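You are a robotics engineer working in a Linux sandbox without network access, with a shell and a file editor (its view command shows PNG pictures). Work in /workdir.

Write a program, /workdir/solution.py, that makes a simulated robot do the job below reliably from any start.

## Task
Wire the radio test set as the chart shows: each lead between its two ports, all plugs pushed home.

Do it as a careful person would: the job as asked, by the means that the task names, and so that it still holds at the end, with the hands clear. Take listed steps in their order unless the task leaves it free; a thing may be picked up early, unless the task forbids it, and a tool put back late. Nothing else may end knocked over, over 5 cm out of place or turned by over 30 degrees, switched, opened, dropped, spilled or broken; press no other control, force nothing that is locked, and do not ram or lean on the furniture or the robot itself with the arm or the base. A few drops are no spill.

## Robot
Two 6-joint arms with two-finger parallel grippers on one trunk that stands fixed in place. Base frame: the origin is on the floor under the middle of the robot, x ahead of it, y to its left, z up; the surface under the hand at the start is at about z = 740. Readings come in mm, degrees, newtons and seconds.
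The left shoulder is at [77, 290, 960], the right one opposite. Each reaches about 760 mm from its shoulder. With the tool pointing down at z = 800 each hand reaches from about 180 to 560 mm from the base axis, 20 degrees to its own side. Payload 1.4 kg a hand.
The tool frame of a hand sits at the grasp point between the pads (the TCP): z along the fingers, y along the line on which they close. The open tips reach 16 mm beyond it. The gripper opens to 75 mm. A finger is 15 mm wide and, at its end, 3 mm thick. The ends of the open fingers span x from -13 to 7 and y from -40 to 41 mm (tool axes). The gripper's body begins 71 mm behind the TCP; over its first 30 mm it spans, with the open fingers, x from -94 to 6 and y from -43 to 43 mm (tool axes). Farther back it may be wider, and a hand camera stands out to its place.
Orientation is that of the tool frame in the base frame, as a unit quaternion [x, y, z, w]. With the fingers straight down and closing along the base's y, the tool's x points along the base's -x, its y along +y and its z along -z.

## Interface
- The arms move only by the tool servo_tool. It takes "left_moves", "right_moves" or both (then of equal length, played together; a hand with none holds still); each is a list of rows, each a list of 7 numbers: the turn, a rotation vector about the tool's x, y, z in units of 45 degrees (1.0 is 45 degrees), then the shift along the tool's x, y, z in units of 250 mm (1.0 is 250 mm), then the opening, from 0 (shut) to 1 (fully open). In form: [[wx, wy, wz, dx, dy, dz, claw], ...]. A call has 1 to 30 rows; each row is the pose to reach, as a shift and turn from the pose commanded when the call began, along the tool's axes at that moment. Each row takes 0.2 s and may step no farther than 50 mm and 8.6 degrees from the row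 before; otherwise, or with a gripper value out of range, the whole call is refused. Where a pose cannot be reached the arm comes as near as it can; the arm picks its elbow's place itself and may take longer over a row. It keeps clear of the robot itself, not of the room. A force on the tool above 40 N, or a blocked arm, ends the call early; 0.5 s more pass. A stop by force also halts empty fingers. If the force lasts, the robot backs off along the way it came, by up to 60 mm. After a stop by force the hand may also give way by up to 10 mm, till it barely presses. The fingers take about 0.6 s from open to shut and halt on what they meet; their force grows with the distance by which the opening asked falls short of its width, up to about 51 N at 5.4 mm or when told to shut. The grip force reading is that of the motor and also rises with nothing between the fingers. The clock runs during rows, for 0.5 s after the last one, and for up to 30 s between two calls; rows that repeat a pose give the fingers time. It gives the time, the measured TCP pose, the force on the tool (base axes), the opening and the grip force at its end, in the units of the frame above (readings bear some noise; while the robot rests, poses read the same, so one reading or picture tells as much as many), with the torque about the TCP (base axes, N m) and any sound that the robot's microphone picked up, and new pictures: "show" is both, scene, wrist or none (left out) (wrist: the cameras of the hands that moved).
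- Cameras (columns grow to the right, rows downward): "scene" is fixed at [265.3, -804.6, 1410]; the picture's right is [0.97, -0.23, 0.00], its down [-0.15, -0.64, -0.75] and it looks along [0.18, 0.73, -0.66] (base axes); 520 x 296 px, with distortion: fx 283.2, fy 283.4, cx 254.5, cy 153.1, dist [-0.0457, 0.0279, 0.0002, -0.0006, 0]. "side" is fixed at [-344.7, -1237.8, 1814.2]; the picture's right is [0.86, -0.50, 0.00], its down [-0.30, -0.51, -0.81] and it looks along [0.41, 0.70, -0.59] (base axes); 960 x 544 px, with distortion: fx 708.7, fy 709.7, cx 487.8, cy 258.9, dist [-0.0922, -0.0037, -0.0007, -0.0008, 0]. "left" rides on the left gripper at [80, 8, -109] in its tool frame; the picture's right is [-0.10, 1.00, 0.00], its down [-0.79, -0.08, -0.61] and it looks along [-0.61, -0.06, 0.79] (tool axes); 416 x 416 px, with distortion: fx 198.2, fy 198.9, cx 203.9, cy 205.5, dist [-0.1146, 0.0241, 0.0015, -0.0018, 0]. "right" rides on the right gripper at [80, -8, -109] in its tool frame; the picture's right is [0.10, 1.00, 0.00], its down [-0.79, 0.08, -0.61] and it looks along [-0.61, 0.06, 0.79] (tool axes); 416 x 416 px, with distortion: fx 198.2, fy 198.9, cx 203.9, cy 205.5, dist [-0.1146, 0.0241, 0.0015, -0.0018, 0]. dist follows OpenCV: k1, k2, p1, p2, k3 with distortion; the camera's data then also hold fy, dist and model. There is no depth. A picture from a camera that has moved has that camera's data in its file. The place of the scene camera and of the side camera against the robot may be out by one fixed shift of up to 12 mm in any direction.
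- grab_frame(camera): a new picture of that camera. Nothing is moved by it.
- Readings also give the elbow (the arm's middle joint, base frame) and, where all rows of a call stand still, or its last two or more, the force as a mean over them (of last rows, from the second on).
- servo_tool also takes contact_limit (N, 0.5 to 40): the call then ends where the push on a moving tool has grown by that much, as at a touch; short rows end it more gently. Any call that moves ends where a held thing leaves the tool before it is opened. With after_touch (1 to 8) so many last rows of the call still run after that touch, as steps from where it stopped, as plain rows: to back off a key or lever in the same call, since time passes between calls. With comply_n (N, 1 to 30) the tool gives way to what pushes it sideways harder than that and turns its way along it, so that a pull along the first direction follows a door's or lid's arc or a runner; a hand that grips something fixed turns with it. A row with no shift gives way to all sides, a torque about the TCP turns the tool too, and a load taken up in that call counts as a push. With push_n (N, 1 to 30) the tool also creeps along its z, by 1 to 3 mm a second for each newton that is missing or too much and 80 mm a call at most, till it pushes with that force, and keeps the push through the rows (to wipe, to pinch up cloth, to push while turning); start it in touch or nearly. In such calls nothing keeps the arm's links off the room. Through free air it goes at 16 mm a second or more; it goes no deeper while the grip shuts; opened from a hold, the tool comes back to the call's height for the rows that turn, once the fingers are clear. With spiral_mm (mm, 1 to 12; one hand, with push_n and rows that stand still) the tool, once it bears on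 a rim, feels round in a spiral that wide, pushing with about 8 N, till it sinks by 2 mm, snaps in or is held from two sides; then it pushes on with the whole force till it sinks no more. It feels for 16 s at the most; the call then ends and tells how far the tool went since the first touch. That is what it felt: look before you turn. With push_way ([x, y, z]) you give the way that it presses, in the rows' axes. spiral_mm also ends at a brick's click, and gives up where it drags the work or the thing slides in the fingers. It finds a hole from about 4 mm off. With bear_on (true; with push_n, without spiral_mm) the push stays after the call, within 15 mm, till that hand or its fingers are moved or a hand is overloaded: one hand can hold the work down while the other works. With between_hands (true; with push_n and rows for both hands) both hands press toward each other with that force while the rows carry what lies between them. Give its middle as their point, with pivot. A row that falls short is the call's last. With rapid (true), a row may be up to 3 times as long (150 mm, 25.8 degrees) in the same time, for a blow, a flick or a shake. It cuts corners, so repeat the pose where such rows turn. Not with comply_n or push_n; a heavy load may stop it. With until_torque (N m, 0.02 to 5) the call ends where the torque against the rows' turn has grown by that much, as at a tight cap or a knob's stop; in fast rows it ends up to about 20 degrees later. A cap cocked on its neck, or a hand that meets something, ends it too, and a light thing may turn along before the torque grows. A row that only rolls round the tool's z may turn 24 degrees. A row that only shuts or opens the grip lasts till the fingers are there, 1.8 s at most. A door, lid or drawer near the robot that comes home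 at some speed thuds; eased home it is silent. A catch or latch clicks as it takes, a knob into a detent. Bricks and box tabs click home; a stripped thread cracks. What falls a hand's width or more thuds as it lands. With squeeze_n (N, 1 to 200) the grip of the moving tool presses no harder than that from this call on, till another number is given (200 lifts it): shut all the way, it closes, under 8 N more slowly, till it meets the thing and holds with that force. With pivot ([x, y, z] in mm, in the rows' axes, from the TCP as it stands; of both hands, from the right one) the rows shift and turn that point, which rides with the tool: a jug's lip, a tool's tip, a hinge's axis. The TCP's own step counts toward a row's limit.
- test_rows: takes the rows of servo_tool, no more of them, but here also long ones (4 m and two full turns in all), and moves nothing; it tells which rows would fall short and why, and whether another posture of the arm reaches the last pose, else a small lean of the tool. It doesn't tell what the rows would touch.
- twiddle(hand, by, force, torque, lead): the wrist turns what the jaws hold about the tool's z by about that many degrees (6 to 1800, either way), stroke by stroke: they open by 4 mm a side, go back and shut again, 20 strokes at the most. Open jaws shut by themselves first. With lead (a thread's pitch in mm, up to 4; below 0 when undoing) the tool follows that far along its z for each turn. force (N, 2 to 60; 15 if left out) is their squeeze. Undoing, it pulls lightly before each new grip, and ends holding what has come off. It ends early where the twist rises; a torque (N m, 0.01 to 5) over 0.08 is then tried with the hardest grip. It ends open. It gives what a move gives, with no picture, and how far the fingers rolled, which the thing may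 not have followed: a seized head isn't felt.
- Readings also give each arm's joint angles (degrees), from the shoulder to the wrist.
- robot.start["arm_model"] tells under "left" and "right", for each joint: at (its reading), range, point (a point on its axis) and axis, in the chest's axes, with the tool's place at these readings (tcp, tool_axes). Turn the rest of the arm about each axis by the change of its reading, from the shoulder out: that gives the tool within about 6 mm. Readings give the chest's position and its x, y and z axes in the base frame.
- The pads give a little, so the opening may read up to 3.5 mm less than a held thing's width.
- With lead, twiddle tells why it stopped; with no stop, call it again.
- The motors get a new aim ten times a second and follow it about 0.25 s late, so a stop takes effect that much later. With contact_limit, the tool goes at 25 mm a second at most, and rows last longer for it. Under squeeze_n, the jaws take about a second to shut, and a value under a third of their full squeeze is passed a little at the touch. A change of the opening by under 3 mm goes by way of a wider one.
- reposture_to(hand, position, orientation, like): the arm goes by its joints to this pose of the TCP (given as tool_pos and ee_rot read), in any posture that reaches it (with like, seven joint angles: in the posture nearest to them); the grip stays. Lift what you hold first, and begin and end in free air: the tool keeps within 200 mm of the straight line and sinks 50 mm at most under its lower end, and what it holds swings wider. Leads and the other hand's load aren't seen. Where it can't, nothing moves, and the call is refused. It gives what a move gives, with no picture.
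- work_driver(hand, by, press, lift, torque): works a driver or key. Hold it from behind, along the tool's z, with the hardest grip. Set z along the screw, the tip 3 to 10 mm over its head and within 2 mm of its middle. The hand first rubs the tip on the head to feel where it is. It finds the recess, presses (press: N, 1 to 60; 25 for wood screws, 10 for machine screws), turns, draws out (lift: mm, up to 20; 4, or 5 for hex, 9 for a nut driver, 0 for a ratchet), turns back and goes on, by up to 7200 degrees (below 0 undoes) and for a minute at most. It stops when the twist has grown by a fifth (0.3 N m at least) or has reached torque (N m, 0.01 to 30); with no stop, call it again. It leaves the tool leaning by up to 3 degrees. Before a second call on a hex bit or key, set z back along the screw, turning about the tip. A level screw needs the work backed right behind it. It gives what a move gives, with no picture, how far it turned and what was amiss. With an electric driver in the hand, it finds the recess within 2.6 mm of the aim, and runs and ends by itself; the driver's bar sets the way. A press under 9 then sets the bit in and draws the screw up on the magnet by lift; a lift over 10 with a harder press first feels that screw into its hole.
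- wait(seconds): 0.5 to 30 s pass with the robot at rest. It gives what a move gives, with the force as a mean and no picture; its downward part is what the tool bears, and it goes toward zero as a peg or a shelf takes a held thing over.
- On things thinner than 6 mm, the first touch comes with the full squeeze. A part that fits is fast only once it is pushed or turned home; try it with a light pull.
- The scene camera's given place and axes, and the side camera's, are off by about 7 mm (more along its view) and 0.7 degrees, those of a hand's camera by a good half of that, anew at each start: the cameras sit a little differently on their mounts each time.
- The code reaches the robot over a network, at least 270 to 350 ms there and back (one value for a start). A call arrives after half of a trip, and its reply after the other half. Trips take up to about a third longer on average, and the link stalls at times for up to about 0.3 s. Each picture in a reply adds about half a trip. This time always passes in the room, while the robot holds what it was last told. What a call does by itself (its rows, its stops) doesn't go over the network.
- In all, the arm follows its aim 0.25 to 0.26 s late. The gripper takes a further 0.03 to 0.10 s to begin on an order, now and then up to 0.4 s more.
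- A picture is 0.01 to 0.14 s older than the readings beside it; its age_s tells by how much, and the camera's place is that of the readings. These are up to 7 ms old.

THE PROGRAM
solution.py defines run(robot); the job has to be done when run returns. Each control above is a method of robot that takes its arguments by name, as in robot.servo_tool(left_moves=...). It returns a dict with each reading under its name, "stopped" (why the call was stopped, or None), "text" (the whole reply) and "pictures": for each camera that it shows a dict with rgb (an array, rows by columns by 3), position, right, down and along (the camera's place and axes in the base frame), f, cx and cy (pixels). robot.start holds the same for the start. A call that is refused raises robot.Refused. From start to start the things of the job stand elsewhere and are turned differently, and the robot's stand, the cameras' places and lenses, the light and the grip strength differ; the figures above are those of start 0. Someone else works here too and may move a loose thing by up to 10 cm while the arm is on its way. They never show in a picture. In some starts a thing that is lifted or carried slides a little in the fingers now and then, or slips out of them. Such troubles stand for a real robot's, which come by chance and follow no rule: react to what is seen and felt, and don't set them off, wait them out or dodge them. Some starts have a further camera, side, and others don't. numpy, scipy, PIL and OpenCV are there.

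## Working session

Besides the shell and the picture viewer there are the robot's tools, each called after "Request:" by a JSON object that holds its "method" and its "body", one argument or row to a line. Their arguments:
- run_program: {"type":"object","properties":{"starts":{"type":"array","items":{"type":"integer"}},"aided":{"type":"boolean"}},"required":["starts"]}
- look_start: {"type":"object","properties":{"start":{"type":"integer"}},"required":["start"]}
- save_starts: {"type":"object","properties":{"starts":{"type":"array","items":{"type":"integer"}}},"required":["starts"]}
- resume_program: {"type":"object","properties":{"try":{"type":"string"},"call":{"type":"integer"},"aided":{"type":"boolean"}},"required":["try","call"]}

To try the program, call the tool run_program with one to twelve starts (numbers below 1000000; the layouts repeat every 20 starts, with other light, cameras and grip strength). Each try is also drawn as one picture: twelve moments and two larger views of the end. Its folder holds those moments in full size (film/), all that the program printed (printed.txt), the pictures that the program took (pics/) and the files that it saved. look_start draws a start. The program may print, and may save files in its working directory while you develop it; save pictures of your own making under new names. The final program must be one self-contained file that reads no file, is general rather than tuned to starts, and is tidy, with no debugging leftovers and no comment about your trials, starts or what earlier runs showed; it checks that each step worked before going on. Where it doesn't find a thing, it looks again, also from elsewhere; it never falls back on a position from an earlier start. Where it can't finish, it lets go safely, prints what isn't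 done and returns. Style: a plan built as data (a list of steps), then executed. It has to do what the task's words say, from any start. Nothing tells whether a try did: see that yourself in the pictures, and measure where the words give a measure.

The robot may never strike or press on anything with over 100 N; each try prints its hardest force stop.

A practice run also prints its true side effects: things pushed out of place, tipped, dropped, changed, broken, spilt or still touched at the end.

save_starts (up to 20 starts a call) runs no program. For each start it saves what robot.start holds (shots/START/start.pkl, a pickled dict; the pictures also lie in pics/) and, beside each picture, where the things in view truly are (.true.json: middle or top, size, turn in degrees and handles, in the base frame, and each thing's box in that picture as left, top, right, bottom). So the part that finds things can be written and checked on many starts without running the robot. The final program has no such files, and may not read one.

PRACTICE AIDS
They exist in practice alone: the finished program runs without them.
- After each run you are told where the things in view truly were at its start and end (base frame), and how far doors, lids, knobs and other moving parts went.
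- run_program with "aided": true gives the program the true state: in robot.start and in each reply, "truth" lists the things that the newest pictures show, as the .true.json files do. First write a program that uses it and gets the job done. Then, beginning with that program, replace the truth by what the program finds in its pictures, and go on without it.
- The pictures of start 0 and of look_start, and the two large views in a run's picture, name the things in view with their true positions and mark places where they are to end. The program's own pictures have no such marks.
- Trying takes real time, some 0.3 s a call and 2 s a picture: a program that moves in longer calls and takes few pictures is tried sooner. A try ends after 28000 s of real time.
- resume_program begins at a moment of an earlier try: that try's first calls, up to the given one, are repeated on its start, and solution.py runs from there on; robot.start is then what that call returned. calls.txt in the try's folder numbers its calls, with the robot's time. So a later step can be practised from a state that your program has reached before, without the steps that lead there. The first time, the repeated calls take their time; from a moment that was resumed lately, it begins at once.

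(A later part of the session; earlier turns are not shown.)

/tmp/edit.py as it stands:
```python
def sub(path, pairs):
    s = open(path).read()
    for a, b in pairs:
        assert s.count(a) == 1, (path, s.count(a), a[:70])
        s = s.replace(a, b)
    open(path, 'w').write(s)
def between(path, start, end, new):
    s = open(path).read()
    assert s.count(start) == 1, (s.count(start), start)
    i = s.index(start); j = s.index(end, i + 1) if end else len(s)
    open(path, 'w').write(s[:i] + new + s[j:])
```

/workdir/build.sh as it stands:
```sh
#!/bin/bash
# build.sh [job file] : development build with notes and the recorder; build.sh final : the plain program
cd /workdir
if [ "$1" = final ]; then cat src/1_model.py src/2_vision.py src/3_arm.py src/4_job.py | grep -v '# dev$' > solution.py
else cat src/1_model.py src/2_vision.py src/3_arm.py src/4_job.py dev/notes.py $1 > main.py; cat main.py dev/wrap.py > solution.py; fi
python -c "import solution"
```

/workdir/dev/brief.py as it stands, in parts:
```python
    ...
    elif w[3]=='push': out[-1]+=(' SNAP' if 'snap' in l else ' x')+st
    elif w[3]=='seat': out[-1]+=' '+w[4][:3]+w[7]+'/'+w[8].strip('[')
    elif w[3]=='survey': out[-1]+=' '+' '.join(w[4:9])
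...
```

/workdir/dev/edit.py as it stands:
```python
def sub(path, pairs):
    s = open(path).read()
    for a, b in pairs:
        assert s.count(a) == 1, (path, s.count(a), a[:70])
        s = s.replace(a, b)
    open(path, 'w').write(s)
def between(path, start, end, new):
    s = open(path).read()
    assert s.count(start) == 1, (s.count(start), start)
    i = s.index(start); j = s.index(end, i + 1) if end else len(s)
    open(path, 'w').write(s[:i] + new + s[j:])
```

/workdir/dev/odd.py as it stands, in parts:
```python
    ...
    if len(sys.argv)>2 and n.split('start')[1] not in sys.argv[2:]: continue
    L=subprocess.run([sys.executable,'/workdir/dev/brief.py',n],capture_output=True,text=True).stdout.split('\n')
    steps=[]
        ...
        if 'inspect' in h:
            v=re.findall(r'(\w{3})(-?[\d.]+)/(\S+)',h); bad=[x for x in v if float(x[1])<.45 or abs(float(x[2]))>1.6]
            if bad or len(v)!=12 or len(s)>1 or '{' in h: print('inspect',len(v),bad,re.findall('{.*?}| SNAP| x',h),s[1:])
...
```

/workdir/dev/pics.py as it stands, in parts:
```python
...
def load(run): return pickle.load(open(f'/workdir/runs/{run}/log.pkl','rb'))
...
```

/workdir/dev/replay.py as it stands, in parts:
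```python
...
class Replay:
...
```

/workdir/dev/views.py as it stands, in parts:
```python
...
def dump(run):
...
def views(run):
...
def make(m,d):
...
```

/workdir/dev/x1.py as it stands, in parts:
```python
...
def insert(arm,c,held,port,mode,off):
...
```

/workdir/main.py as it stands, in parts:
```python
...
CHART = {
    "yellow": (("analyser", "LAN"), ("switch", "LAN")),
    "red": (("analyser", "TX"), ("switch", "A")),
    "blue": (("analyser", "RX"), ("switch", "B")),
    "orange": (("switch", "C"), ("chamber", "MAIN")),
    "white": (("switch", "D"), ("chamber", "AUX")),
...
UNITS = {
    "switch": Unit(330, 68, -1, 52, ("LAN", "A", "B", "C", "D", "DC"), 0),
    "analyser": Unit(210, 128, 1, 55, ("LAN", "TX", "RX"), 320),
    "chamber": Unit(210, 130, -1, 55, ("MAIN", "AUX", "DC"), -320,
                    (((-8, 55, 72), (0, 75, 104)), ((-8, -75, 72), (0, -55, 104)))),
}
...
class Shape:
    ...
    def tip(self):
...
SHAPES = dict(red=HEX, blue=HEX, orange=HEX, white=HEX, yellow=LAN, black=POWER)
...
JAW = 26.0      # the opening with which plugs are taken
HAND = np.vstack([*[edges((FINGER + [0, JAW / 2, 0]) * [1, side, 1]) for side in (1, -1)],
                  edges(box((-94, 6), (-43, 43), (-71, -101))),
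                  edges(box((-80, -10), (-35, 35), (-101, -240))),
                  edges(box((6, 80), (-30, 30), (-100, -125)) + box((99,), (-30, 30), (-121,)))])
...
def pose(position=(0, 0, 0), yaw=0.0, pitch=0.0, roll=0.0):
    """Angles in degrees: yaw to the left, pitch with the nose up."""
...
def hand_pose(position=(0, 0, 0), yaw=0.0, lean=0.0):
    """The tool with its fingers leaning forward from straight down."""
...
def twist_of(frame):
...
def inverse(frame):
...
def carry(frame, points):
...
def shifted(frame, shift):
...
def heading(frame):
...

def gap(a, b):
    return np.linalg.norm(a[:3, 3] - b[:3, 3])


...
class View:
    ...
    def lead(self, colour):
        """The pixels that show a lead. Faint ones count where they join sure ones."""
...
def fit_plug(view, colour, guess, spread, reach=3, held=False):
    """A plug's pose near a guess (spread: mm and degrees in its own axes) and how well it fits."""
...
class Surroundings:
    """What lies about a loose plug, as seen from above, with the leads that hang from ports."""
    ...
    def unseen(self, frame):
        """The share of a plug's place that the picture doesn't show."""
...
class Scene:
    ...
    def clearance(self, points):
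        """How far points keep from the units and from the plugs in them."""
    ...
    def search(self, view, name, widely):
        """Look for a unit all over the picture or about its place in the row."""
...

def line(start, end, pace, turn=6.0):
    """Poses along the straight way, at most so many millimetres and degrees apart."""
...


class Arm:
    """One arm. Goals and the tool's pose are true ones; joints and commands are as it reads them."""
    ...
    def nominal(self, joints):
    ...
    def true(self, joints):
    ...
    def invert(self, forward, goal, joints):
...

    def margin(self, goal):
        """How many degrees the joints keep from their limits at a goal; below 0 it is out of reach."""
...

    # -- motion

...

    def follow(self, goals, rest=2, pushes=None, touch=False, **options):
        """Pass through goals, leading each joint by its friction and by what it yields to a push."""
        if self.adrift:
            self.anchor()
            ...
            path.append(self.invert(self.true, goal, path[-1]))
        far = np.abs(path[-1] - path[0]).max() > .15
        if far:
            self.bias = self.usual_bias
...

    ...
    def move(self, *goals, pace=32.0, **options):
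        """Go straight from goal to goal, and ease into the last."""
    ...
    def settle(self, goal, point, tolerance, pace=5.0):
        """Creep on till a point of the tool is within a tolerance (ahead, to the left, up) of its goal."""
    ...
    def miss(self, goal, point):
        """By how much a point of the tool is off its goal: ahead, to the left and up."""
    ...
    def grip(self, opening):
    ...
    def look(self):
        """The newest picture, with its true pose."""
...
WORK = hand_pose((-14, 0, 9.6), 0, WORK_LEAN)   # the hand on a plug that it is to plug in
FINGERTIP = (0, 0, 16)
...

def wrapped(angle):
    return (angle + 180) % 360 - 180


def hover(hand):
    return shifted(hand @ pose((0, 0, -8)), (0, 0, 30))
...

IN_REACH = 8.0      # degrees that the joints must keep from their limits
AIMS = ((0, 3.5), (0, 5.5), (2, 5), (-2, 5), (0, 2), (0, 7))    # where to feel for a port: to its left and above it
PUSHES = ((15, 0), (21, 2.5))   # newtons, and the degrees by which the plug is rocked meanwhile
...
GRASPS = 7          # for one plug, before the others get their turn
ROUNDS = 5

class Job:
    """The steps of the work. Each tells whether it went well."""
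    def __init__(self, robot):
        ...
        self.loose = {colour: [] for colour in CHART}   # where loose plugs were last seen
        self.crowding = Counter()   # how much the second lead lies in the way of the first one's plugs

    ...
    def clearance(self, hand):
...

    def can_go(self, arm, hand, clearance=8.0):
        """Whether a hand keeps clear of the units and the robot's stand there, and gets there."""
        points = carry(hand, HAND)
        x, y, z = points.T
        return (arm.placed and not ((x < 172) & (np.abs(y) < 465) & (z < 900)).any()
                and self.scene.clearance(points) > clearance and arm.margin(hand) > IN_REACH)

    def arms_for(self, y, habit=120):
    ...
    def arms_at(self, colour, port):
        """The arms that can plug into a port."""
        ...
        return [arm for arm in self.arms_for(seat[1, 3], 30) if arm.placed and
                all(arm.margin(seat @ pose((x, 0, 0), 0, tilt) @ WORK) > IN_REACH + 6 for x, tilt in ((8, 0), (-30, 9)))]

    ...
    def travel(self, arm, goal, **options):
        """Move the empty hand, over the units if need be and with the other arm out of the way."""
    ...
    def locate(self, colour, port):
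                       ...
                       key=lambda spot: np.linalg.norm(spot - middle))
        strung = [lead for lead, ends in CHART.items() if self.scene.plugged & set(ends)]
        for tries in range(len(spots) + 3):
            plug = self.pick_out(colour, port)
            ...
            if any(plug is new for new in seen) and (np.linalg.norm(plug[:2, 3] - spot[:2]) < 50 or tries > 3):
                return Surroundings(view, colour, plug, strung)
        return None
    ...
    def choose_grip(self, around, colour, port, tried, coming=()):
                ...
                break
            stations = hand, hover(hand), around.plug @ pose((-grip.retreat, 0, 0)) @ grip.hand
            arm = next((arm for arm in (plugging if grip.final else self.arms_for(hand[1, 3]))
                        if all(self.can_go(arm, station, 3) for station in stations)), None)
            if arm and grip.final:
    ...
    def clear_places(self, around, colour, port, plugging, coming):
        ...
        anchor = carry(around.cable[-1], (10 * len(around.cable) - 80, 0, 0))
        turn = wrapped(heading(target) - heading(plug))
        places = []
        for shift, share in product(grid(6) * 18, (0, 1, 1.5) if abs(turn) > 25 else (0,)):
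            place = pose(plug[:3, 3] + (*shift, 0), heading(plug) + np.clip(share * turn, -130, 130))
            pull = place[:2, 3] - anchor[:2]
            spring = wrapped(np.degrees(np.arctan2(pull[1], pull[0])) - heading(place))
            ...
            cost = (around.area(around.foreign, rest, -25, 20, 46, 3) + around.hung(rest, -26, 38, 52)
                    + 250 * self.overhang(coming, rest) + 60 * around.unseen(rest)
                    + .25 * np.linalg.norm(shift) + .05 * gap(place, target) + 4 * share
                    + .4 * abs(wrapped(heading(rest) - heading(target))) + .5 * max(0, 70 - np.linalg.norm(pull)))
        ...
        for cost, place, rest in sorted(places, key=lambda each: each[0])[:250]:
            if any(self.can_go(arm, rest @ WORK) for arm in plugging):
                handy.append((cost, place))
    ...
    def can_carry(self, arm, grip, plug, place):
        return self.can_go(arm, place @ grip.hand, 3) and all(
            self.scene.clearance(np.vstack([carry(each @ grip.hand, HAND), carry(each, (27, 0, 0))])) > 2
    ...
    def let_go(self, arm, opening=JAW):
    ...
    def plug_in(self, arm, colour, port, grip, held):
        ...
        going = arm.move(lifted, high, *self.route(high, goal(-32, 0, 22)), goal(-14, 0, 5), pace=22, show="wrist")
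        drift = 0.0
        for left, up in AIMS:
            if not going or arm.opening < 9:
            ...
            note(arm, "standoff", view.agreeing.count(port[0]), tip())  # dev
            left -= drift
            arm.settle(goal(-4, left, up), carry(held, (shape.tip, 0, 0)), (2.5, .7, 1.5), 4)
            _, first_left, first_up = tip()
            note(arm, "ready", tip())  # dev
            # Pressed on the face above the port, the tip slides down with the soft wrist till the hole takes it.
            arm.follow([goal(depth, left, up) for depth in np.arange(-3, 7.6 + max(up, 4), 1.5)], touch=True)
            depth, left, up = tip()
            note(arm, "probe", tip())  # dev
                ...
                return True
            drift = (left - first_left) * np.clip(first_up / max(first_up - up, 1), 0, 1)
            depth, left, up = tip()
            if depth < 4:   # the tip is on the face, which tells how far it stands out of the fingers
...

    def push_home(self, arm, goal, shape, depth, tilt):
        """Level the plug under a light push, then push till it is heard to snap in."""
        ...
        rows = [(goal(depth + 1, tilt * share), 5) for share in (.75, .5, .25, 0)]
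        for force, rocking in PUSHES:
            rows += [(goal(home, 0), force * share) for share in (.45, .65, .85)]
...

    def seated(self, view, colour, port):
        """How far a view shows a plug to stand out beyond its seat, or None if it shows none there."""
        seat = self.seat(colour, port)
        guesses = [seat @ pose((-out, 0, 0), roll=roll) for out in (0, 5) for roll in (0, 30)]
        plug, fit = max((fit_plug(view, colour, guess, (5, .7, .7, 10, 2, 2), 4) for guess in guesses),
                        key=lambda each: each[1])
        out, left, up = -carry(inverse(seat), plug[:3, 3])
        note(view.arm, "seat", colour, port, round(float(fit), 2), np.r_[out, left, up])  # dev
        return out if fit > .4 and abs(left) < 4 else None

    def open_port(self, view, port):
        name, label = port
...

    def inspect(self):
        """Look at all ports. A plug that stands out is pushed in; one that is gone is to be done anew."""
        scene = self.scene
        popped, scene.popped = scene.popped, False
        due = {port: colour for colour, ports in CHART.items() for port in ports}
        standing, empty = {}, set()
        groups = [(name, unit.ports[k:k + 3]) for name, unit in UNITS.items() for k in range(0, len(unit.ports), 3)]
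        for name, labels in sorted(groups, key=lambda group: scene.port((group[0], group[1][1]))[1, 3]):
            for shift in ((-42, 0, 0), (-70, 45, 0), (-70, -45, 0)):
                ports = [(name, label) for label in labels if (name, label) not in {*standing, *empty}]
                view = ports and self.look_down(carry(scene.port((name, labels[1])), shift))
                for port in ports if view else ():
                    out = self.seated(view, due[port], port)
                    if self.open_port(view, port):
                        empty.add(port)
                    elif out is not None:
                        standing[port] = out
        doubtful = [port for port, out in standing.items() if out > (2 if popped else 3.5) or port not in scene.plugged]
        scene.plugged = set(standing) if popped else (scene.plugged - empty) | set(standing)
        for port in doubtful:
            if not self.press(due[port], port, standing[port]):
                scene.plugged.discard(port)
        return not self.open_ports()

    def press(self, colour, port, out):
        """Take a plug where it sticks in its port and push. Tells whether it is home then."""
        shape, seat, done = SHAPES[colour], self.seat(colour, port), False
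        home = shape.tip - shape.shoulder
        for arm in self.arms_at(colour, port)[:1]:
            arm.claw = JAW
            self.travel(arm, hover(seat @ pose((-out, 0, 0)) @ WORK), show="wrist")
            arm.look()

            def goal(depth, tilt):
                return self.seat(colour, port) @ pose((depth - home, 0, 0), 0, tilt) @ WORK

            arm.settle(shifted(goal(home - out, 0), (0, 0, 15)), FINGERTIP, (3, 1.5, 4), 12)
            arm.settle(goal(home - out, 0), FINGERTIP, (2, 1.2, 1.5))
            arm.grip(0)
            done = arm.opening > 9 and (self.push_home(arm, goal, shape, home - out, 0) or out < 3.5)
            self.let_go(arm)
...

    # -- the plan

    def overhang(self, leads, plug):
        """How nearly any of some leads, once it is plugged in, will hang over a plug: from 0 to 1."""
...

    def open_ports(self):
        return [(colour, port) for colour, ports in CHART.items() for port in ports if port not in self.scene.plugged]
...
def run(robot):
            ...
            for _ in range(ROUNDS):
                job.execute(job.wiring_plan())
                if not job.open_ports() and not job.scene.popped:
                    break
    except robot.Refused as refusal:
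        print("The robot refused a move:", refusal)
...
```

View /workdir/v/a.png

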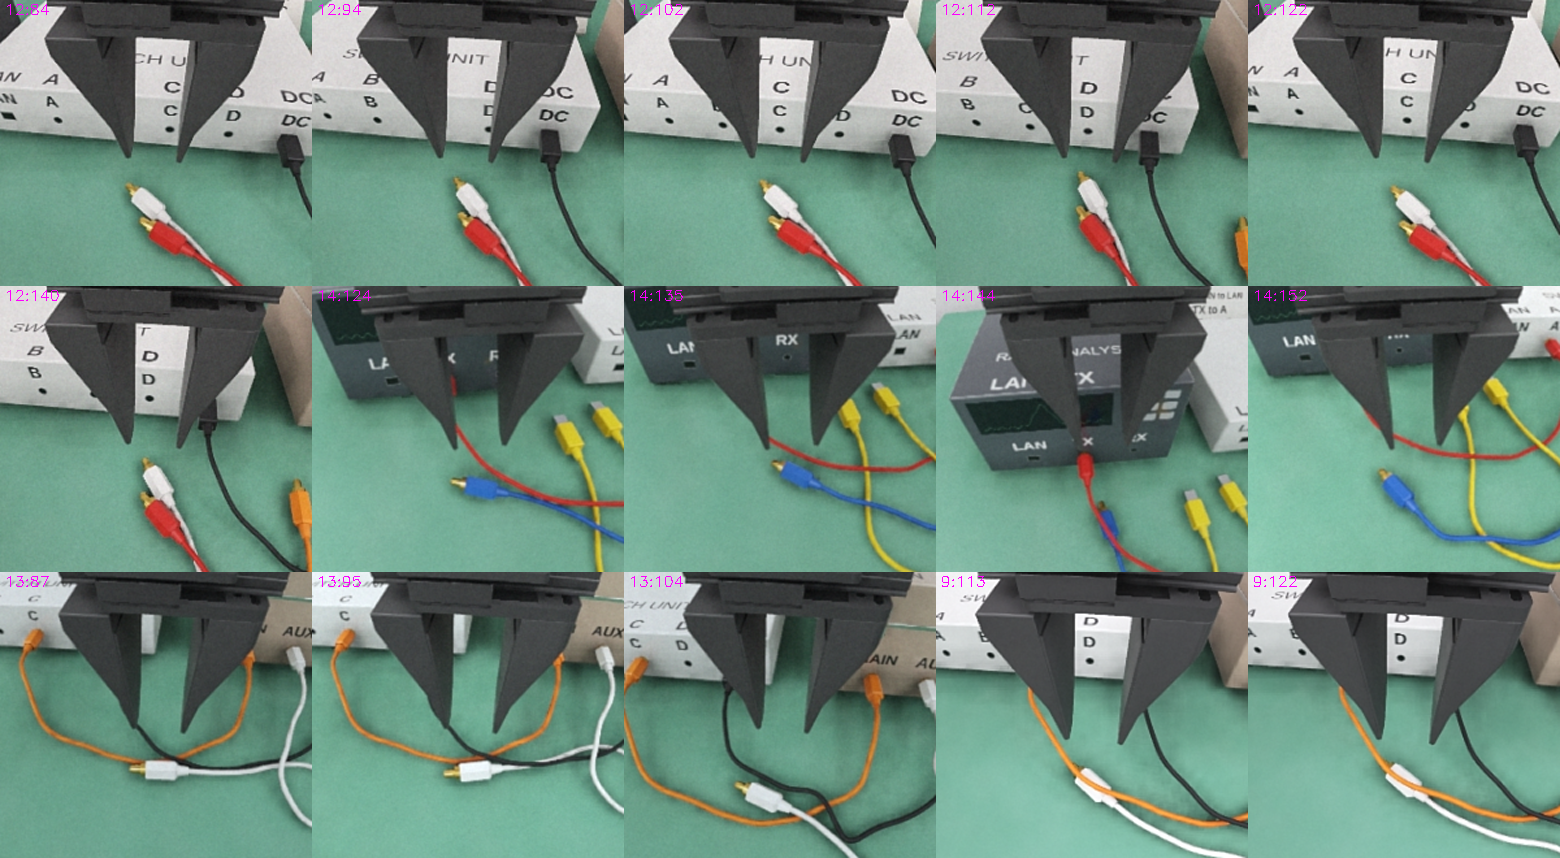

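```bash
cd /workdir; cat > dev/t_reach.py <<'EOF'

def run(robot):
    import pickle, re
    job = Job(robot); arm = job.arms["left"]
    arm.claw = JAW
    arm.move(hand_pose((400, 290, 850), 0, 40))
    here = arm.nominal(arm.command); out = []
    xs = np.arange(440, 209, -10)
    for z, lean in ((756.6, 48), (792, 48), (778, 57), (804, 57), (757, 33), (757, 10)):
        for y in (60, 180, 290, 380, 460, 560):
            for yaw in (-80, -45, -20, 0, 20, 45, 80):
                goals = [hand_pose((x, y, z), yaw, lean) for x in xs]
                rows = [twist_of(inverse(here) @ g) for g in goals]
                rows = [[*map(float, np.r_[r[3:] / np.radians(45), r[:3] / 250]), JAW / 75] for r in rows]
                try: text = robot.test_rows(left_moves=rows)["text"]
                except robot.Refused as e: text = "refused " + str(e)
                out.append((z, lean, y, yaw, text))
    pickle.dump((xs, out), open("reach.pkl", "wb"))
    for o in out[14:19]: print(o)
EOF
./build.sh dev/t_reach.py
```

```text
(no output)
```

Request:
{"method": "run_program", "body": {
  "starts": [16],
  "aided": true
}}

```text
start 16: the program ran to its end; ended at 90 s after 253 calls; force stops 0; side effects: none; picture: runs/019_start16/film.png
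truly, at the start (base frame, mm): yellow lead middle [406.0, 173.0, 743.0]; yellow plug middle [503.0, 242.0, 747.0], turned -76.0 degrees; yellow plug middle [526.0, 159.0, 747.0], turned -76.0 degrees; red lead middle [347.0, -73.0, 743.0]; red plug middle [452.0, -21.0, 747.0], turned -85.0 degrees; red plug middle [460.0, -106.0, 747.0], turned -86.0 degrees; blue lead middle [326.0, 346.0, 743.0]; blue plug middle [430.0, 400.0, 747.0], turned -84.0 degrees; blue plug middle [439.0, 314.0, 747.0], turned -84.0 degrees; orange lead middle [429.0, -517.0, 743.0]; orange plug middle [505.0, -427.0, 747.0], turned -61.0 degrees; orange plug middle [546.0, -502.0, 747.0], turned -61.0 degrees; white lead middle [367.0, -99.0, 744.0]; white plug middle [479.0, -58.0, 747.0], turned -92.0 degrees; white plug middle [473.0, -144.0, 747.0], turned -91.0 degrees; black lead middle [246.0, -177.0, 744.0]
truly, at the end (base frame, mm): yellow lead middle [406.0, 173.0, 743.0]; yellow plug middle [503.0, 242.0, 747.0], turned -76.0 degrees; yellow plug middle [526.0, 159.0, 747.0], turned -76.0 degrees; red lead middle [347.0, -73.0, 743.0]; red plug middle [452.0, -21.0, 747.0], turned -85.0 degrees; red plug middle [460.0, -106.0, 747.0], turned -86.0 degrees; blue lead middle [326.0, 346.0, 743.0]; blue plug middle [430.0, 400.0, 747.0], turned -84.0 degrees; blue plug middle [439.0, 314.0, 747.0], turned -84.0 degrees; orange lead middle [429.0, -517.0, 743.0]; orange plug middle [505.0, -427.0, 747.0], turned -61.0 degrees; orange plug middle [546.0, -502.0, 747.0], turned -61.0 degrees; white lead middle [367.0, -99.0, 744.0]; white plug middle [479.0, -58.0, 747.0], turned -92.0 degrees; white plug middle [473.0, -144.0, 747.0], turned -91.0 degrees; black lead middle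 [246.0, -177.0, 744.0]
(756.6, 48, 290, -80, 'left hand would fall short: row 24 (row 24: joint 6 at its end (1 is at the shoulder); short by 8.0 mm and 0.0 degrees; no clear posture reaches the last pose from here; it does with the tool turned by [9.0, 9.0, -8.0] degrees about the base axes)')
(756.6, 48, 290, -45, "left hand would fall short: row 20, 21, 22, 23, 24 (row 20: the arm would meet the robot's body; short by 8.0 mm and 0.0 degrees; no clear posture reaches the last pose from here; it does with the tool turned by [-14.0, 14.0, -22.0] degrees about the base axes)")
(756.6, 48, 290, -20, 'left hand would fall short: row 16, 17, 18, 19, 20, 21, 22, 23, 24 (row 16: joint 3 at its end (1 is at the shoulder); short by 11.0 mm and 0.0 degrees; no clear posture reaches the last pose from here)')
(756.6, 48, 290, 0, 'left hand would fall short: row 15, 16, 17, 18, 19, 20, 21, 22, 23, 24 (row 15: joint 3 at its end (1 is at the shoulder); short by 11.0 mm and 0.0 degrees; no clear posture reaches the last pose from here)')
(756.6, 48, 290, 20, 'left hand would fall short: row 16, 17, 18, 19, 20, 21, 22, 23, 24 (row 16: joint 3 at its end (1 is at the shoulder); short by 7.0 mm and 0.0 degrees; no clear posture reaches the last pose from here)')
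calls 253 pics 0 real 129 in calls 128
```

```bash
cd /workdir; python - <<'EOF'
import pickle, numpy as np, re, main as m
s,log=pickle.load(open('runs/019_start16/log.pkl','rb'))
class R: start=s
job=m.Job(R); arm=job.arms['left']; arm.placed=True
arm.true=arm.nominal if False else arm.true
xs,out=pickle.load(open('runs/019_start16/reach.pkl','rb'))
m.Arm.true=lambda self,j:self.nominal(j)
print(s['chest position'])
tab={}
for z,lean,y,yaw,t in out:
    g=re.search(r'\(row (\d+): ([^;]*)',t)
    k=int(g[1])-1 if g else len(xs); why='' if not g else 'B' if 'body' in g[2] else 'j'+''.join(re.findall(r'\d',g[2].split('at its')[0])) if 'joint' in g[2] else '?'
    mine=next((i for i,x in enumerate(xs) if not job.can_go(arm,m.hand_pose((x,y,z),yaw,lean))),len(xs))
    tab.setdefault((z,lean,y),[]).append(f"{440-10*k}{why:3s}{10*(k-mine):+4d}")
for k,v in tab.items(): print('%4.0f %2d %3d'%k,'|'.join(v))
EOF
```

```text
[0.1, -0.1, 959.9]
 757 48  60 200    +30|250B   +50|280B   +40|290B   +30|290B   +30|260j6  +50|440j6   +0
 757 48 180 200    +30|260j3  +40|280B   +40|300B   +20|290B   +30|260B   +40|430j6  +10
 757 48 290 210j6  +50|250B   +50|290j3  +40|300j3  +40|290j3  +40|260B   +40|240j6  +60
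 757 48 380 360j6  +80|220B   +70|280B   +40|300B   +20|290j3  +40|270j3  +40|210B   +20
 757 48 460 440j6   +0|220j6  +40|200    +80|220B  +100|290B   +30|260B   +40|210B   +30
 757 48 560 440j6   +0|270j6  +50|200     +0|200     +0|200     +0|200    +90|200    +30
 792 48  60 200    +20|270B   +30|310B   +10|320B    +0|310B   +10|280B   +30|440j6   +0
 792 48 180 200    +20|270B   +30|310B   +10|320B    +0|310B   +10|280B   +20|430j6  +10
 792 48 290 210j6  +50|270B   +30|310B   +20|320B   +20|310B   +10|280B   +20|240j6  +60
 792 48 380 360j6  +80|220B   +70|310B   +10|320B    +0|310B   +20|280B   +20|210B   +10
 792 48 460 440j6   +0|220j6  +40|200    +80|220B  +100|310B   +10|280B   +20|210B   +20
 792 48 560 440j6   +0|270j6  +50|200     +0|200     +0|200     +0|200    +90|200    +20
 778 57  60 200    +30|250B   +50|290B   +40|300B   +20|290B   +40|310j6  +40|440j6   +0
 778 57 180 200    +40|290j3  +40|300j3  +50|300B   +30|290B   +40|260B   +40|440j6   +0
 778 57 290 280j6  +60|250B   +50|320j3  +40|330j3  +40|310j3  +40|260B   +40|320j6  +70
 778 57 380 440j6   +0|230B   +60|290B   +40|310j3  +40|320j3  +40|290j3  +40|210B   +20
 778 57 460 440j6   +0|260j6  +40|200    +80|230B   +90|290B   +40|280j3  +40|210j3  +40
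 778 57 560 440j6   +0|320j6  +40|200    +10|200     +0|200     +0|200    +90|200    +30
 804 57  60 200    +20|270B   +30|310B   +10|320B    +0|310B   +10|310j6  +40|440j6   +0
 804 57 180 200    +30|290j3  +40|310B   +40|320B    +0|310B   +10|280B   +20|440j6   +0
 804 57 290 280j6  +60|270B   +30|320j3  +40|330j3  +40|310j3  +40|280B   +20|320j6  +70
 804 57 380 430j6  +10|230B   +60|310B   +10|320B   +30|320j3  +40|290j3  +40|210B   +10
 804 57 460 440j6   +0|260j6  +40|200    +70|230B   +90|310B   +10|280j3  +40|210B   +30
 804 57 560 440j6   +0|320j6  +40|200    +10|200     +0|200     +0|200    +90|200    +20
 757 33  60 200    +20|260B   +30|300B   +20|310B   +10|300B   +20|280B   +10|440j6   +0
 757 33 180 200    +20|260B   +30|300B   +20|310B   +10|310B   +10|280B   +10|310j6  +90
 757 33 290 200    +20|260B   +30|300B   +20|310B   +10|310B   +10|280B   +10|210B   +10
 757 33 380 250j6  +70|210B   +80|300B   +20|310B   +10|310B   +10|280B   +10|210B   +10
 757 33 460 370j6  +70|200    +30|200    +70|200   +120|310B   +10|280B   +10|210B   +10
 757 33 560 440j6   +0|200    +50|200     +0|200     +0|200     +0|200    +80|200    +20
 757 10  60 200    +20|240B   +30|270B   +20|270B   +20|270B   +20|250B   +20|340j6 +100
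 757 10 180 200    +20|240B   +30|270B   +20|280B   +10|270B   +20|250B   +20|200    +40
 757 10 290 200    +20|240B   +30|270B   +20|280B   +10|270B   +20|250B   +20|200    +20
 757 10 380 200    +10|200    +70|270B   +20|280B   +10|270B   +20|250B   +20|200    +20
 757 10 460 240j6  +70|200    +10|200    +70|200    +90|270B   +20|250B   +20|200    +20
 757 10 560 360j6  +80|200     +0|200     +0|200     +0|200     +0|200    +40|200    +20
```

```bash
cd /workdir; cat dev/views.py; ls -la runs/018_start8 | head -20
```

```text
"""replay runs with their own code; keep every look (pose, scene, truth) and every follow"""
import sys,io,contextlib,pickle,os,numpy as np,inspect as I
sys.path.insert(0,'/workdir/dev')
from replay import *
def dump(run):
    m=load(f'/workdir/runs/{run}/main.py'); rb=Replay(run); out=[]
    look=m.Arm.look
    def new(s,*a,**k):
        v=look(s,*a,**k); fr=I.stack(0); names=[f.function for f in fr[1:5]]
        loc={}
        for f in fr[1:6]:
            for key in('colour','port','held','plug','spot'):
                if key in f.frame.f_locals and key not in loc: loc[key]=f.frame.f_locals[key]
        pic=s.reply['pictures'][s.side]
        out.append(dict(run=run,k=rb.k,side=s.side,kind=names[0],stack=names,pic=pic,pose=v.pose.copy(),tic=s.tool_in_camera.copy(),opening=v.opening,agree=list(v.agreeing),
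            state=s.scene.state.copy(),found=list(s.scene.found),plugged=set(s.scene.plugged),truth=s.reply.get('truth',[]),**loc))
        return v
    m.Arm.look=new
    with contextlib.redirect_stdout(io.StringIO()):
        try: m.run(rb)
        except End as e: print(run,e,file=sys.stderr)
        except Exception as e: print(run,repr(e),file=sys.stderr)
    pickle.dump(out,open(f'/workdir/runs/{run}/views.pkl','wb'))
def views(run):
    p=f'/workdir/runs/{run}/views.pkl'
    if not os.path.exists(p): dump(run)
    return pickle.load(open(p,'rb'))
def make(m,d):
    sc=m.Scene(); sc.state=d['state']; sc.found=d['found']; sc.plugged=d['plugged']
    v=m.View(d['pic']); v.pose=d['pose']; v.opening=d['opening']; v.agreeing=d['agree']; v.mark_hand(d['tic'],d['opening'])
    class A: tool_in_camera=d['tic']; scene=sc; side=d['side']
    v.arm=A; sc.mark_units(v)
    return v,sc
if __name__=='__main__':
    for r in sys.argv[1:]: dump(r)
total 37680
drwxr-xr-x  4 agent agent     4096 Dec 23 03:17 .
drwxr-xr-x 36 agent agent     4096 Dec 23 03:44 ..
-rw-r--r--  1 agent agent     5427 Jan  1  1970 calls.txt
drwxr-xr-x  2 agent agent     4096 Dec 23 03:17 film
-rw-r--r--  1 agent agent  1272428 Jan  1  1970 film.png
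-rw-r--r--  1 agent agent 37084165 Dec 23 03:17 log.pkl
-rw-r--r--  1 agent agent    85589 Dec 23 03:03 main.py
-rw-r--r--  1 agent agent    13797 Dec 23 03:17 notes.txt
drwxr-xr-x  2 agent agent     4096 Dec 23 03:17 pics
-rw-r--r--  1 agent agent       70 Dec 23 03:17 printed.txt
-rw-r--r--  1 agent agent    86673 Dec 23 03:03 solution.py
```

```bash
cd /workdir; export OMP_NUM_THREADS=1 OPENBLAS_NUM_THREADS=1; time (for s in 8 9 10 11 12 14 15 13; do echo 018_start$s; done | xargs -P2 -n1 python dev/views.py); cat > dev/seats.py <<'EOF'
import sys,glob; sys.path.insert(0,'/workdir/dev'); sys.path.insert(0,'/workdir')
from views import *
import main as m
rows=[]
for run in sorted(glob.glob(f'/workdir/runs/{sys.argv[1]}_start*')):
    run=run.split('/')[-1]
    for d in views(run):
        if 'inspect' not in d['stack']: continue
        v,sc=make(m,d); job=m.Job.__new__(m.Job); job.scene=sc
        for c,ports in m.CHART.items():
            for p in ports:
                seat=job.seat(c,p)
                if p not in sc.plugged or abs(seat[1,3]-v.pose[1,3])>90: continue
                t=[x for x in d['truth'] if x['name'].startswith(c+' plug') and np.linalg.norm(np.array(x['centre'])-seat[:3,3])<25]
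                r=[]
                for spread,yaws in(((5,.7,.7,10,2,2),(0,)),((5,2,.7,10,2,6),(0,))):
                    gs=[seat@m.pose((-o,0,0),y,roll=ro) for o in(0,5) for ro in(0,30) for y in yaws]
                    pl,f=max((m.fit_plug(v,c,g,spread,4) for g in gs),key=lambda e:e[1]); q=m.rel(seat,pl); r+=[f,-q[0],q[1],m.heading(m.inverse(seat)@pl)]
                rows.append((run[9:],d['k'],c[:3],p[0][:3],*r,*( (t[0]['centre'][0]%25,(t[0]['yaw']+180)%180-90) if t else (np.nan,np.nan))))
import pickle; pickle.dump(rows,open('/tmp/seats.pkl','wb'))
for c in('yel','red','blu','ora','whi','bla'):
    for u in('ana','swi','cha'):
        A=np.array([r[4:] for r in rows if r[2:4]==(c,u) and not abs(r[-1])>2],float)
        if len(A): print(c,u,len(A),A.mean(0)[:8].round(2).tolist(),A.std(0)[[1,5,6,7]].round(2).tolist())
for r in rows:
    if abs(r[-1])>2 or abs(r[11])>3 or r[9]>1.5: print(r[:4],np.array(r[4:],float).round(1).tolist())
EOF
python dev/seats.py 018
```

```text
yel ana 13 [0.63, -0.12, 0.02, 0.94, 0.63, -0.13, 0.02, 1.11] [0.18, 0.2, 0.59, 0.69]
yel swi 14 [0.66, 0.03, -0.08, -0.12, 0.66, 0.15, -0.13, -0.3] [0.5, 0.52, 0.38, 0.88]
red ana 8 [0.83, -0.0, -0.42, 0.57, 0.82, -0.07, -0.43, 0.64] [0.16, 0.19, 0.12, 0.71]
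red swi 13 [0.81, 0.29, -0.08, -0.32, 0.81, 0.3, -0.08, -0.38] [0.57, 0.57, 0.27, 0.77]
blu ana 9 [0.83, 0.42, -0.08, 0.03, 0.83, 0.4, -0.08, 0.02] [0.44, 0.47, 0.31, 0.41]
blu swi 12 [0.85, 0.29, 0.11, -0.5, 0.85, 0.34, 0.14, -0.57] [0.1, 0.12, 0.18, 0.56]
ora swi 11 [0.77, -0.11, -0.6, -0.12, 0.78, -0.06, -0.75, -0.33] [0.18, 0.26, 0.24, 0.42]
ora cha 13 [0.74, 0.02, -0.31, -0.36, 0.74, 0.14, -0.31, -0.44] [0.27, 0.24, 0.21, 0.75]
whi swi 13 [0.62, 1.07, -0.31, 0.3, 0.62, 1.06, -0.33, 0.26] [0.75, 0.76, 0.12, 0.38]
whi cha 12 [0.78, 0.45, 0.16, -0.86, 0.78, 0.46, 0.15, -1.0] [0.3, 0.31, 0.22, 0.64]
bla swi 14 [0.84, -0.03, -0.34, -0.46, 0.83, -0.09, -0.39, -0.6] [0.21, 0.22, 0.22, 0.72]
bla cha 14 [0.8, 0.19, 0.4, -2.14, 0.8, 0.28, 0.43, -2.54] [0.78, 0.86, 0.59, 1.57]
('10', 299, 'bla', 'cha') [0.8, 1.4, 0.6, -3.0, 0.8, 1.5, 0.7, -3.8, nan, nan]
('10', 300, 'ora', 'swi') [0.7, 0.1, -1.4, 2.2, 0.7, 0.5, -1.6, 2.5, 15.0, 3.0]
('10', 301, 'red', 'swi') [0.3, 2.3, -2.2, -1.9, 0.8, 2.2, -4.6, 8.6, 13.0, 11.0]
('10', 301, 'blu', 'swi') [0.7, -0.8, 1.7, -1.1, 0.7, -0.2, 2.0, -1.4, 15.0, -5.0]
('10', 303, 'red', 'swi') [0.5, -5.9, -1.1, 1.1, 0.8, 2.8, -4.2, 9.5, 13.0, 11.0]
('10', 304, 'red', 'ana') [0.8, 0.2, -2.8, 6.1, 0.8, 0.3, -2.8, 7.1, 15.0, 7.0]
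('11', 328, 'ora', 'cha') [0.7, 0.4, -1.4, 2.1, 0.7, 0.1, -1.4, 1.8, 15.0, 3.0]
('11', 329, 'ora', 'swi') [0.7, 1.3, -2.5, 4.6, 0.7, 1.8, -2.8, 5.4, 13.0, 6.0]
('12', 364, 'whi', 'cha') [0.8, 1.7, 1.4, -3.4, 0.8, 1.6, 1.5, -4.1, 13.0, -4.0]
('12', 366, 'red', 'swi') [0.8, 1.6, 0.1, -0.8, 0.8, 1.6, 0.1, -1.0, 14.0, -1.0]
('12', 383, 'whi', 'cha') [0.8, 1.8, 1.4, -3.7, 0.8, 1.8, 1.4, -4.2, 13.0, -4.0]
('12', 385, 'red', 'swi') [0.8, 1.6, 0.1, -1.1, 0.8, 1.6, 0.1, -1.1, 14.0, -1.0]
('13', 329, 'bla', 'cha') [0.8, 1.0, 1.1, -3.7, 0.8, 1.1, 1.2, -4.3, nan, nan]
('13', 330, 'whi', 'swi') [0.6, 2.1, -0.4, 0.6, 0.6, 2.1, -0.4, 0.6, 15.0, 0.0]
('13', 456, 'bla', 'cha') [0.8, 1.0, 1.1, -3.9, 0.8, 1.2, 1.1, -4.6, nan, nan]
('13', 457, 'whi', 'swi') [0.6, 2.0, -0.4, 0.3, 0.6, 2.0, -0.4, 0.2, 15.0, 0.0]
('13', 578, 'bla', 'cha') [0.8, 1.2, 1.1, -3.7, 0.8, 1.3, 1.2, -4.2, nan, nan]
('13', 579, 'whi', 'swi') [0.6, 2.0, -0.3, 0.7, 0.6, 1.9, -0.3, 0.8, 15.0, 0.0]
('13', 584, 'bla', 'cha') [0.8, 1.1, 1.1, -3.7, 0.8, 1.3, 1.1, -4.4, nan, nan]
('13', 585, 'whi', 'swi') [0.6, 2.0, -0.4, 0.1, 0.6, 2.0, -0.4, 0.1, 15.0, 0.0]
('13', 590, 'bla', 'cha') [0.8, 0.8, 1.1, -3.9, 0.8, 1.1, 1.2, -4.4, nan, nan]
('13', 591, 'whi', 'swi') [0.6, 2.0, -0.4, 0.6, 0.6, 2.1, -0.4, 0.6, 15.0, 0.0]
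('15', 244, 'yel', 'swi') [0.7, 0.8, 0.6, -2.0, 0.7, 0.8, 0.7, -2.4, 17.0, -3.0]
('9', 263, 'ora', 'swi') [0.8, -0.1, -1.4, 1.5, 0.8, -0.0, -1.7, 1.5, 15.0, 3.0]
('9', 266, 'yel', 'ana') [0.7, 1.3, -1.5, 4.4, 0.6, 1.2, -1.2, 5.2, 16.0, 5.0]
real	6m23.102s
user	10m38.388s
sys	0m6.159s
```

```bash
cd /workdir; python - <<'EOF'
import sys; sys.path.insert(0,'dev')
from edit import *
P='src/3_arm.py'
between(P, '    def margin(self, goal):', '    # -- motion', '''    def reaches(self, goal, spare=0.0):
        """Whether the arm gets to a goal clear of its limits and the robot's stand, with some millimetres to spare."""
        wrist = carry(goal, (-45, 0, -240)) - self.points[0]
        swing = np.arctan2(wrist[1], wrist[0])
        roll = np.radians(wrapped(heading(goal @ hand_pose()) - np.degrees(swing)))
        joints = self.invert(self.true, goal, np.array([-swing, .4, 2, 0, np.pi / 2, roll]))
        limits = self.limits + np.radians([[50, -75], [60, 0], [28, 0], [0, 0], [0, 0], [0, 0]])
        margin = np.degrees(min((joints - limits[:, 0]).min(), (limits[:, 1] - joints).min()))
        return (gap(self.true(joints), goal) < 1 and margin > 5 + spare / 2
                and not meets_stand(self.nominal(joints), spare))

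''')
sub(P, [
('''def line(start, end, pace, turn=6.0):''', '''def meets_stand(hand, spare):
    x, y, z = carry(hand, HAND).T
    return ((x < 177 + spare) & (np.abs(y) < 465 + spare) & (z < 900)).any()


def line(start, end, pace, turn=6.0):'''),
('''    def follow(self, goals, rest=2, pushes=None, touch=False, **options):
        """Pass through goals, leading each joint by its friction and by what it yields to a push."""
''', '''    def follow(self, goals, rest=2, pushes=None, touch=False, idle=0.0, **options):
        """Pass through goals, leading each joint by its friction and by what it yields to a push.

        A joint that would turn by less than idle degrees is left as it is.
        """
'''),
('''        far = np.abs(path[-1] - path[0]).max() > .15
''', '''        path = np.where(np.ptp(path, axis=0) < np.radians(idle), path[0], path)
        far = np.abs(path[-1] - path[0]).max() > .15
'''),
])
sub('src/1_model.py', [
('''def gap(a, b):''', '''def wrapped(angle):
    return (angle + 180) % 360 - 180


def gap(a, b):'''),
])
P='src/4_job.py'
sub(P, [
('''def wrapped(angle):
    return (angle + 180) % 360 - 180


''', ''),
('''IN_REACH = 8.0      # degrees that the joints must keep from their limits
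AIMS = ((0, 3.5), (0, 5.5), (2, 5), (-2, 5), (0, 2), (0, 7))''', '''AIMS = ((0, 3.5), (0, 5), (1.7, 5), (-1.7, 5), (0, 2), (0, 7))'''),
('''ROUNDS = 5''', '''ROUNDS = 7'''),
('''        self.crowding = Counter()''', '''        self.pressed = set()    # the ports whose plugs have been pushed in again
        self.crowding = Counter()'''),
('''    def can_go(self, arm, hand, clearance=8.0):
        """Whether a hand keeps clear of the units and the robot's stand there, and gets there."""
        points = carry(hand, HAND)
        x, y, z = points.T
        return (arm.placed and not ((x < 172) & (np.abs(y) < 465) & (z < 900)).any()
                and self.scene.clearance(points) > clearance and arm.margin(hand) > IN_REACH)
''', '''    def can_go(self, arm, hand, spare=8.0):
        """Whether a hand gets to a pose and keeps clear of the units there, with some millimetres to spare."""
        return (arm.placed and not meets_stand(hand, spare - 20)
                and self.clearance(hand) > 3 + spare and arm.reaches(hand, spare))
'''),
('''                all(arm.margin(seat @ pose((x, 0, 0), 0, tilt) @ WORK) > IN_REACH + 6 for x, tilt in ((8, 0), (-30, 9)))]''',
 '''                all(arm.reaches(seat @ pose((x, 0, 0), 0, tilt) @ WORK) for x, tilt in ((12, 0), (-23, 9)))]'''),
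('''            stations = hand, hover(hand), around.plug @ pose((-grip.retreat, 0, 0)) @ grip.hand
''', '''            stations = hand, hover(hand), hover(around.plug @ pose((-grip.retreat, 0, 0)) @ grip.hand)
'''),
('self.can_go(arm, station, 3) for', 'self.can_go(arm, station, 0) for'),
('self.can_go(arm, place @ grip.hand, 3) and', 'self.can_go(arm, place @ grip.hand, 0) and'),
('''            if any(self.can_go(arm, rest @ WORK) for arm in plugging):''',
 '''            if any(self.can_go(arm, hover(rest @ WORK)) and self.can_go(arm, rest @ WORK) for arm in plugging):'''),
('''                    + 250 * self.overhang(coming, rest) + 60 * around.unseen(rest)
''', '''                    + 250 * self.overhang(coming, rest) + 60 * self.encloses(foreign, rest) + 60 * around.unseen(rest)
'''),
('''        turn = wrapped(heading(target) - heading(plug))
        places = []
''', '''        turn = wrapped(heading(target) - heading(plug))
        # A plug that is taken from within a lead's bow to a port beyond it winds its own cable round that lead.
        foreign = [lead for lead in (*coming, *self.strung()) if lead != colour and not self.encloses([lead], target)]
        places = []
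'''),
('''        strung = [lead for lead, ends in CHART.items() if self.scene.plugged & set(ends)]
''', ''),
('return Surroundings(view, colour, plug, strung)', 'return Surroundings(view, colour, plug, self.strung())'),
('''    def open_ports(self):''', '''    def encloses(self, leads, frame):
        """Whether a place lies within the bow of any of some leads."""
        x, y = frame[:2, 3]
        return any(np.interp(y, bow[::-1, 1], bow[::-1, 0], np.inf, np.inf) < x for bow in map(self.bow, leads))

    def strung(self):
        return [colour for colour, ports in CHART.items() if self.scene.plugged & set(ports)]

    def open_ports(self):'''),
('''        drift = 0.0
        for left, up in AIMS:''', '''        drifts, lack = [0.0], 0.0   # how far the tip slid sideways, and by how much it fell short of the hole's height
        for left, up in AIMS:'''),
('''            left -= drift
''', '''            left, up = left - np.mean(drifts), max(up - lack, 0)
'''),
('''            _, first_left, first_up = tip()
''', '''            depth, first_left, first_up = tip()
'''),
('''            arm.follow([goal(depth, left, up) for depth in np.arange(-3, 7.6 + max(up, 4), 1.5)], touch=True)
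''', '''            steps = np.arange(1.5, 7.6 + max(up, 4) - depth, 1.5)
            arm.follow([shifted(arm.tool, step * scene.port(port)[:3, 0]) for step in steps], touch=True, idle=.25)
'''),
('''            drift = (left - first_left) * np.clip(first_up / max(first_up - up, 1), 0, 1)
''', '''            drifts.append((left - first_left) * np.clip(first_up / max(first_up - up, 1), 0, 1))
            lack = up + 1 if up > 2 else 0.0
'''),
('''    def push_home(self, arm, goal, shape, depth, tilt):''', '''    def push_home(self, arm, goal, shape, depth, tilt, pushes=PUSHES):'''),
('for force, rocking in PUSHES:', 'for force, rocking in pushes:'),
])
between(P, '    def overhang(', '    def encloses(', '''    def bow(self, colour):
        """The line, from left to right, in which a lead hangs once it is plugged in."""
        a, b = (self.scene.port(port)[:2, 3] for port in CHART[colour])
        angle = np.linspace(0, np.pi, 30)[:, None]
        return (a + b) / 2 + (a - b) / 2 * np.cos(angle) + np.abs(np.sin(angle)) ** .7 * (-137, 0)

    def overhang(self, leads, plug):
        """How nearly any of some leads will hang over a plug: from 0 to 1."""
        distances = [np.linalg.norm(self.bow(colour) - carry(plug, (4, 0, 0))[:2], axis=1).min() for colour in leads]
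        return np.exp(-(min(distances, default=np.inf) / 33) ** 2)

''')
between(P, '    def seated(', '    def open_port(', '''    def seated(self, view, colour, port):
        """How far a view shows a plug to stand out beyond its seat and how askew, or None if it shows none there."""
        seat = self.seat(colour, port)
        guesses = [seat @ pose((-out, 0, 0), roll=roll) for out in (0, 5) for roll in (0, 30)]
        plug, fit = max((fit_plug(view, colour, guess, (5, 2, .7, 10, 2, 6), 4) for guess in guesses),
                        key=lambda each: each[1])
        plug = inverse(seat) @ plug
        note(view.arm, "seat", colour, port, round(float(fit), 2), np.r_[-plug[0, 3], heading(plug)])  # dev
        return (-plug[0, 3], abs(heading(plug))) if fit > .4 and abs(plug[1, 3]) < 7 else None

''')
between(P, '    def inspect(self):', '    # -- the plan', '''    def inspect(self):
        """Look at all ports. A plug that stands out or askew is pushed in again; one that is gone is to be done anew.

        Tells whether all was found in order.
        """
        scene = self.scene
        popped, scene.popped = scene.popped, False
        due = {port: colour for colour, ports in CHART.items() for port in ports}
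        standing, empty = {}, set()
        groups = [(name, unit.ports[k:k + 3]) for name, unit in UNITS.items() for k in range(0, len(unit.ports), 3)]
        for name, labels in sorted(groups, key=lambda group: scene.port((group[0], group[1][1]))[1, 3]):
            for shift in ((-42, 0, 0), (-70, 45, 0), (-70, -45, 0)):
                ports = [(name, label) for label in labels if (name, label) not in {*standing, *empty}]
                view = ports and self.look_down(carry(scene.port((name, labels[1])), shift))
                for port in ports if view else ():
                    if self.open_port(view, port):
                        empty.add(port)
                    elif (found := self.seated(view, due[port], port)) is not None:
                        standing[port] = found
        doubtful = [port for port, (out, askew) in standing.items() if out > 3.5 or port not in scene.plugged
                    or (port not in self.pressed and (out > 1.2 or askew > 4.5))]
        scene.plugged = set(standing) if popped else (scene.plugged - empty) | set(standing)
        for port in doubtful:
            self.pressed.add(port)
            if not self.press(due[port], port, standing[port][0]):
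                scene.plugged.discard(port)
        return not (doubtful or self.open_ports())

    def press(self, colour, port, out):
        """Take a plug where it sticks in its port and push. Tells whether it is home then."""
        shape, done = SHAPES[colour], False
        home = shape.tip - shape.shoulder

        def goal(depth, tilt=0.0):
            return self.seat(colour, port) @ pose((depth - home, 0, 0), 0, tilt) @ WORK

        for arm in self.arms_at(colour, port)[:1]:
            arm.claw = JAW
            self.travel(arm, hover(goal(home - out)), show="wrist")
            arm.look()
            arm.settle(shifted(goal(home - out), (0, 0, 15)), FINGERTIP, (3, 1.5, 4), 12)
            arm.settle(goal(home - out), FINGERTIP, (2, 1.2, 1.5))
            arm.grip(0)
            note(arm, "PRESS", colour, port, arm.opening, arm.miss(goal(home - out), FINGERTIP))  # dev
            if arm.opening > 9:
                done = self.push_home(arm, goal, shape, home - out, 0, PUSHES if out > 3.5 else PUSHES[:1]) or out < 3.5
            self.let_go(arm)
        return done

''')
sub(P, [('''                job.execute(job.wiring_plan())
                if not job.open_ports() and not job.scene.popped:
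                    break
''', '''                if not job.execute(job.wiring_plan()):
                    break
''')])
sub('dev/brief.py', [("w[7]+'/'+w[8].strip('[')", "w[7]+'/'+w[8].strip('[')+'/'+w[9].strip(']')")])
sub('dev/odd.py', [(r"(\w{3})(-?[\d.]+)/(\S+)',h); bad=[x for x in v if float(x[1])<.45 or abs(float(x[2]))>1.6]", r"(\w{3})(-?[\d.]+)/(\S+)/(\S+)',h); bad=[' '.join(x) for x in v if float(x[1])<.45 or abs(float(x[2]))>1.2 or abs(float(x[3]))>4.5]")])
EOF
./build.sh; grep -n "IN_REACH\|\.margin" src/*.py; cat > dev/offline.py <<'EOF'
"""offline.py RUN : the present program on a recorded try until it diverges; catches plain bugs"""
import sys; sys.path.insert(0,'/workdir/dev')
from replay import *
import io,contextlib
m=load('/workdir/main.py'); rb=Replay(sys.argv[1])
try: m.run(rb)
except End as e: print(e)
EOF
timeout 200 python dev/offline.py 018_start12 | cut -c1-150 | grep -v "down\|hover\|shut\|in hand\|standoff" | head -30
```

```text
== survey left
4 14s l survey left [6, 10, 17] ['switch', 'analyser'] [489.6 -81.1 0.6 485.9 239.1 0.7 0. 0. 0. ] f[-1. 3. 0.]
== survey right
8 33s r survey right [7, 5, 16] ['switch', 'analyser', 'chamber'] [482. -75.4 0.3 479.9 244.8 0.5 484. -394.9 0.5] f[-2. -3. 0.]
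== take_stock
stock {'yellow': [(405, 77, 23), (376, 158, 21)], 'red': [(377, -38, 22), (346, 41, 28)], 'blue': [(373, 257, 23), (345, 338, 20)], 'orange': [(324, -
== clear white ('chamber', 'AUX') ('black',)
15 62s r locate 10 [0.9, 0.87] [(412, -177, -7), (418, -93, -4)] f[-3. -2. 0.]
== clear orange ('chamber', 'MAIN') ('black', 'white', 'red', 'blue', 'yellow')
16 66s r locate 8 [0.77, 0.71] [(322, -374, -26), (359, -296, -24)] f[3. -0. -1.]
16 66s r grip right ('body 0', 18, 0, 0) 46 107 work 0 (340, -482, -26) f[3. -0. -1.]
== connect black ('chamber', 'DC')
24 87s r locate 14 [0.91, 0.88] [(359, -227, 18), (341, -140, 12)] f[-3. -1. 0.]
24 87s r grip right ('work', 0) 0 0 work 0 False f[-3. -1. 0.]
diverged at call 29: servo_tool ['right_moves', 'show'] vs servo_tool ['right_moves']
```

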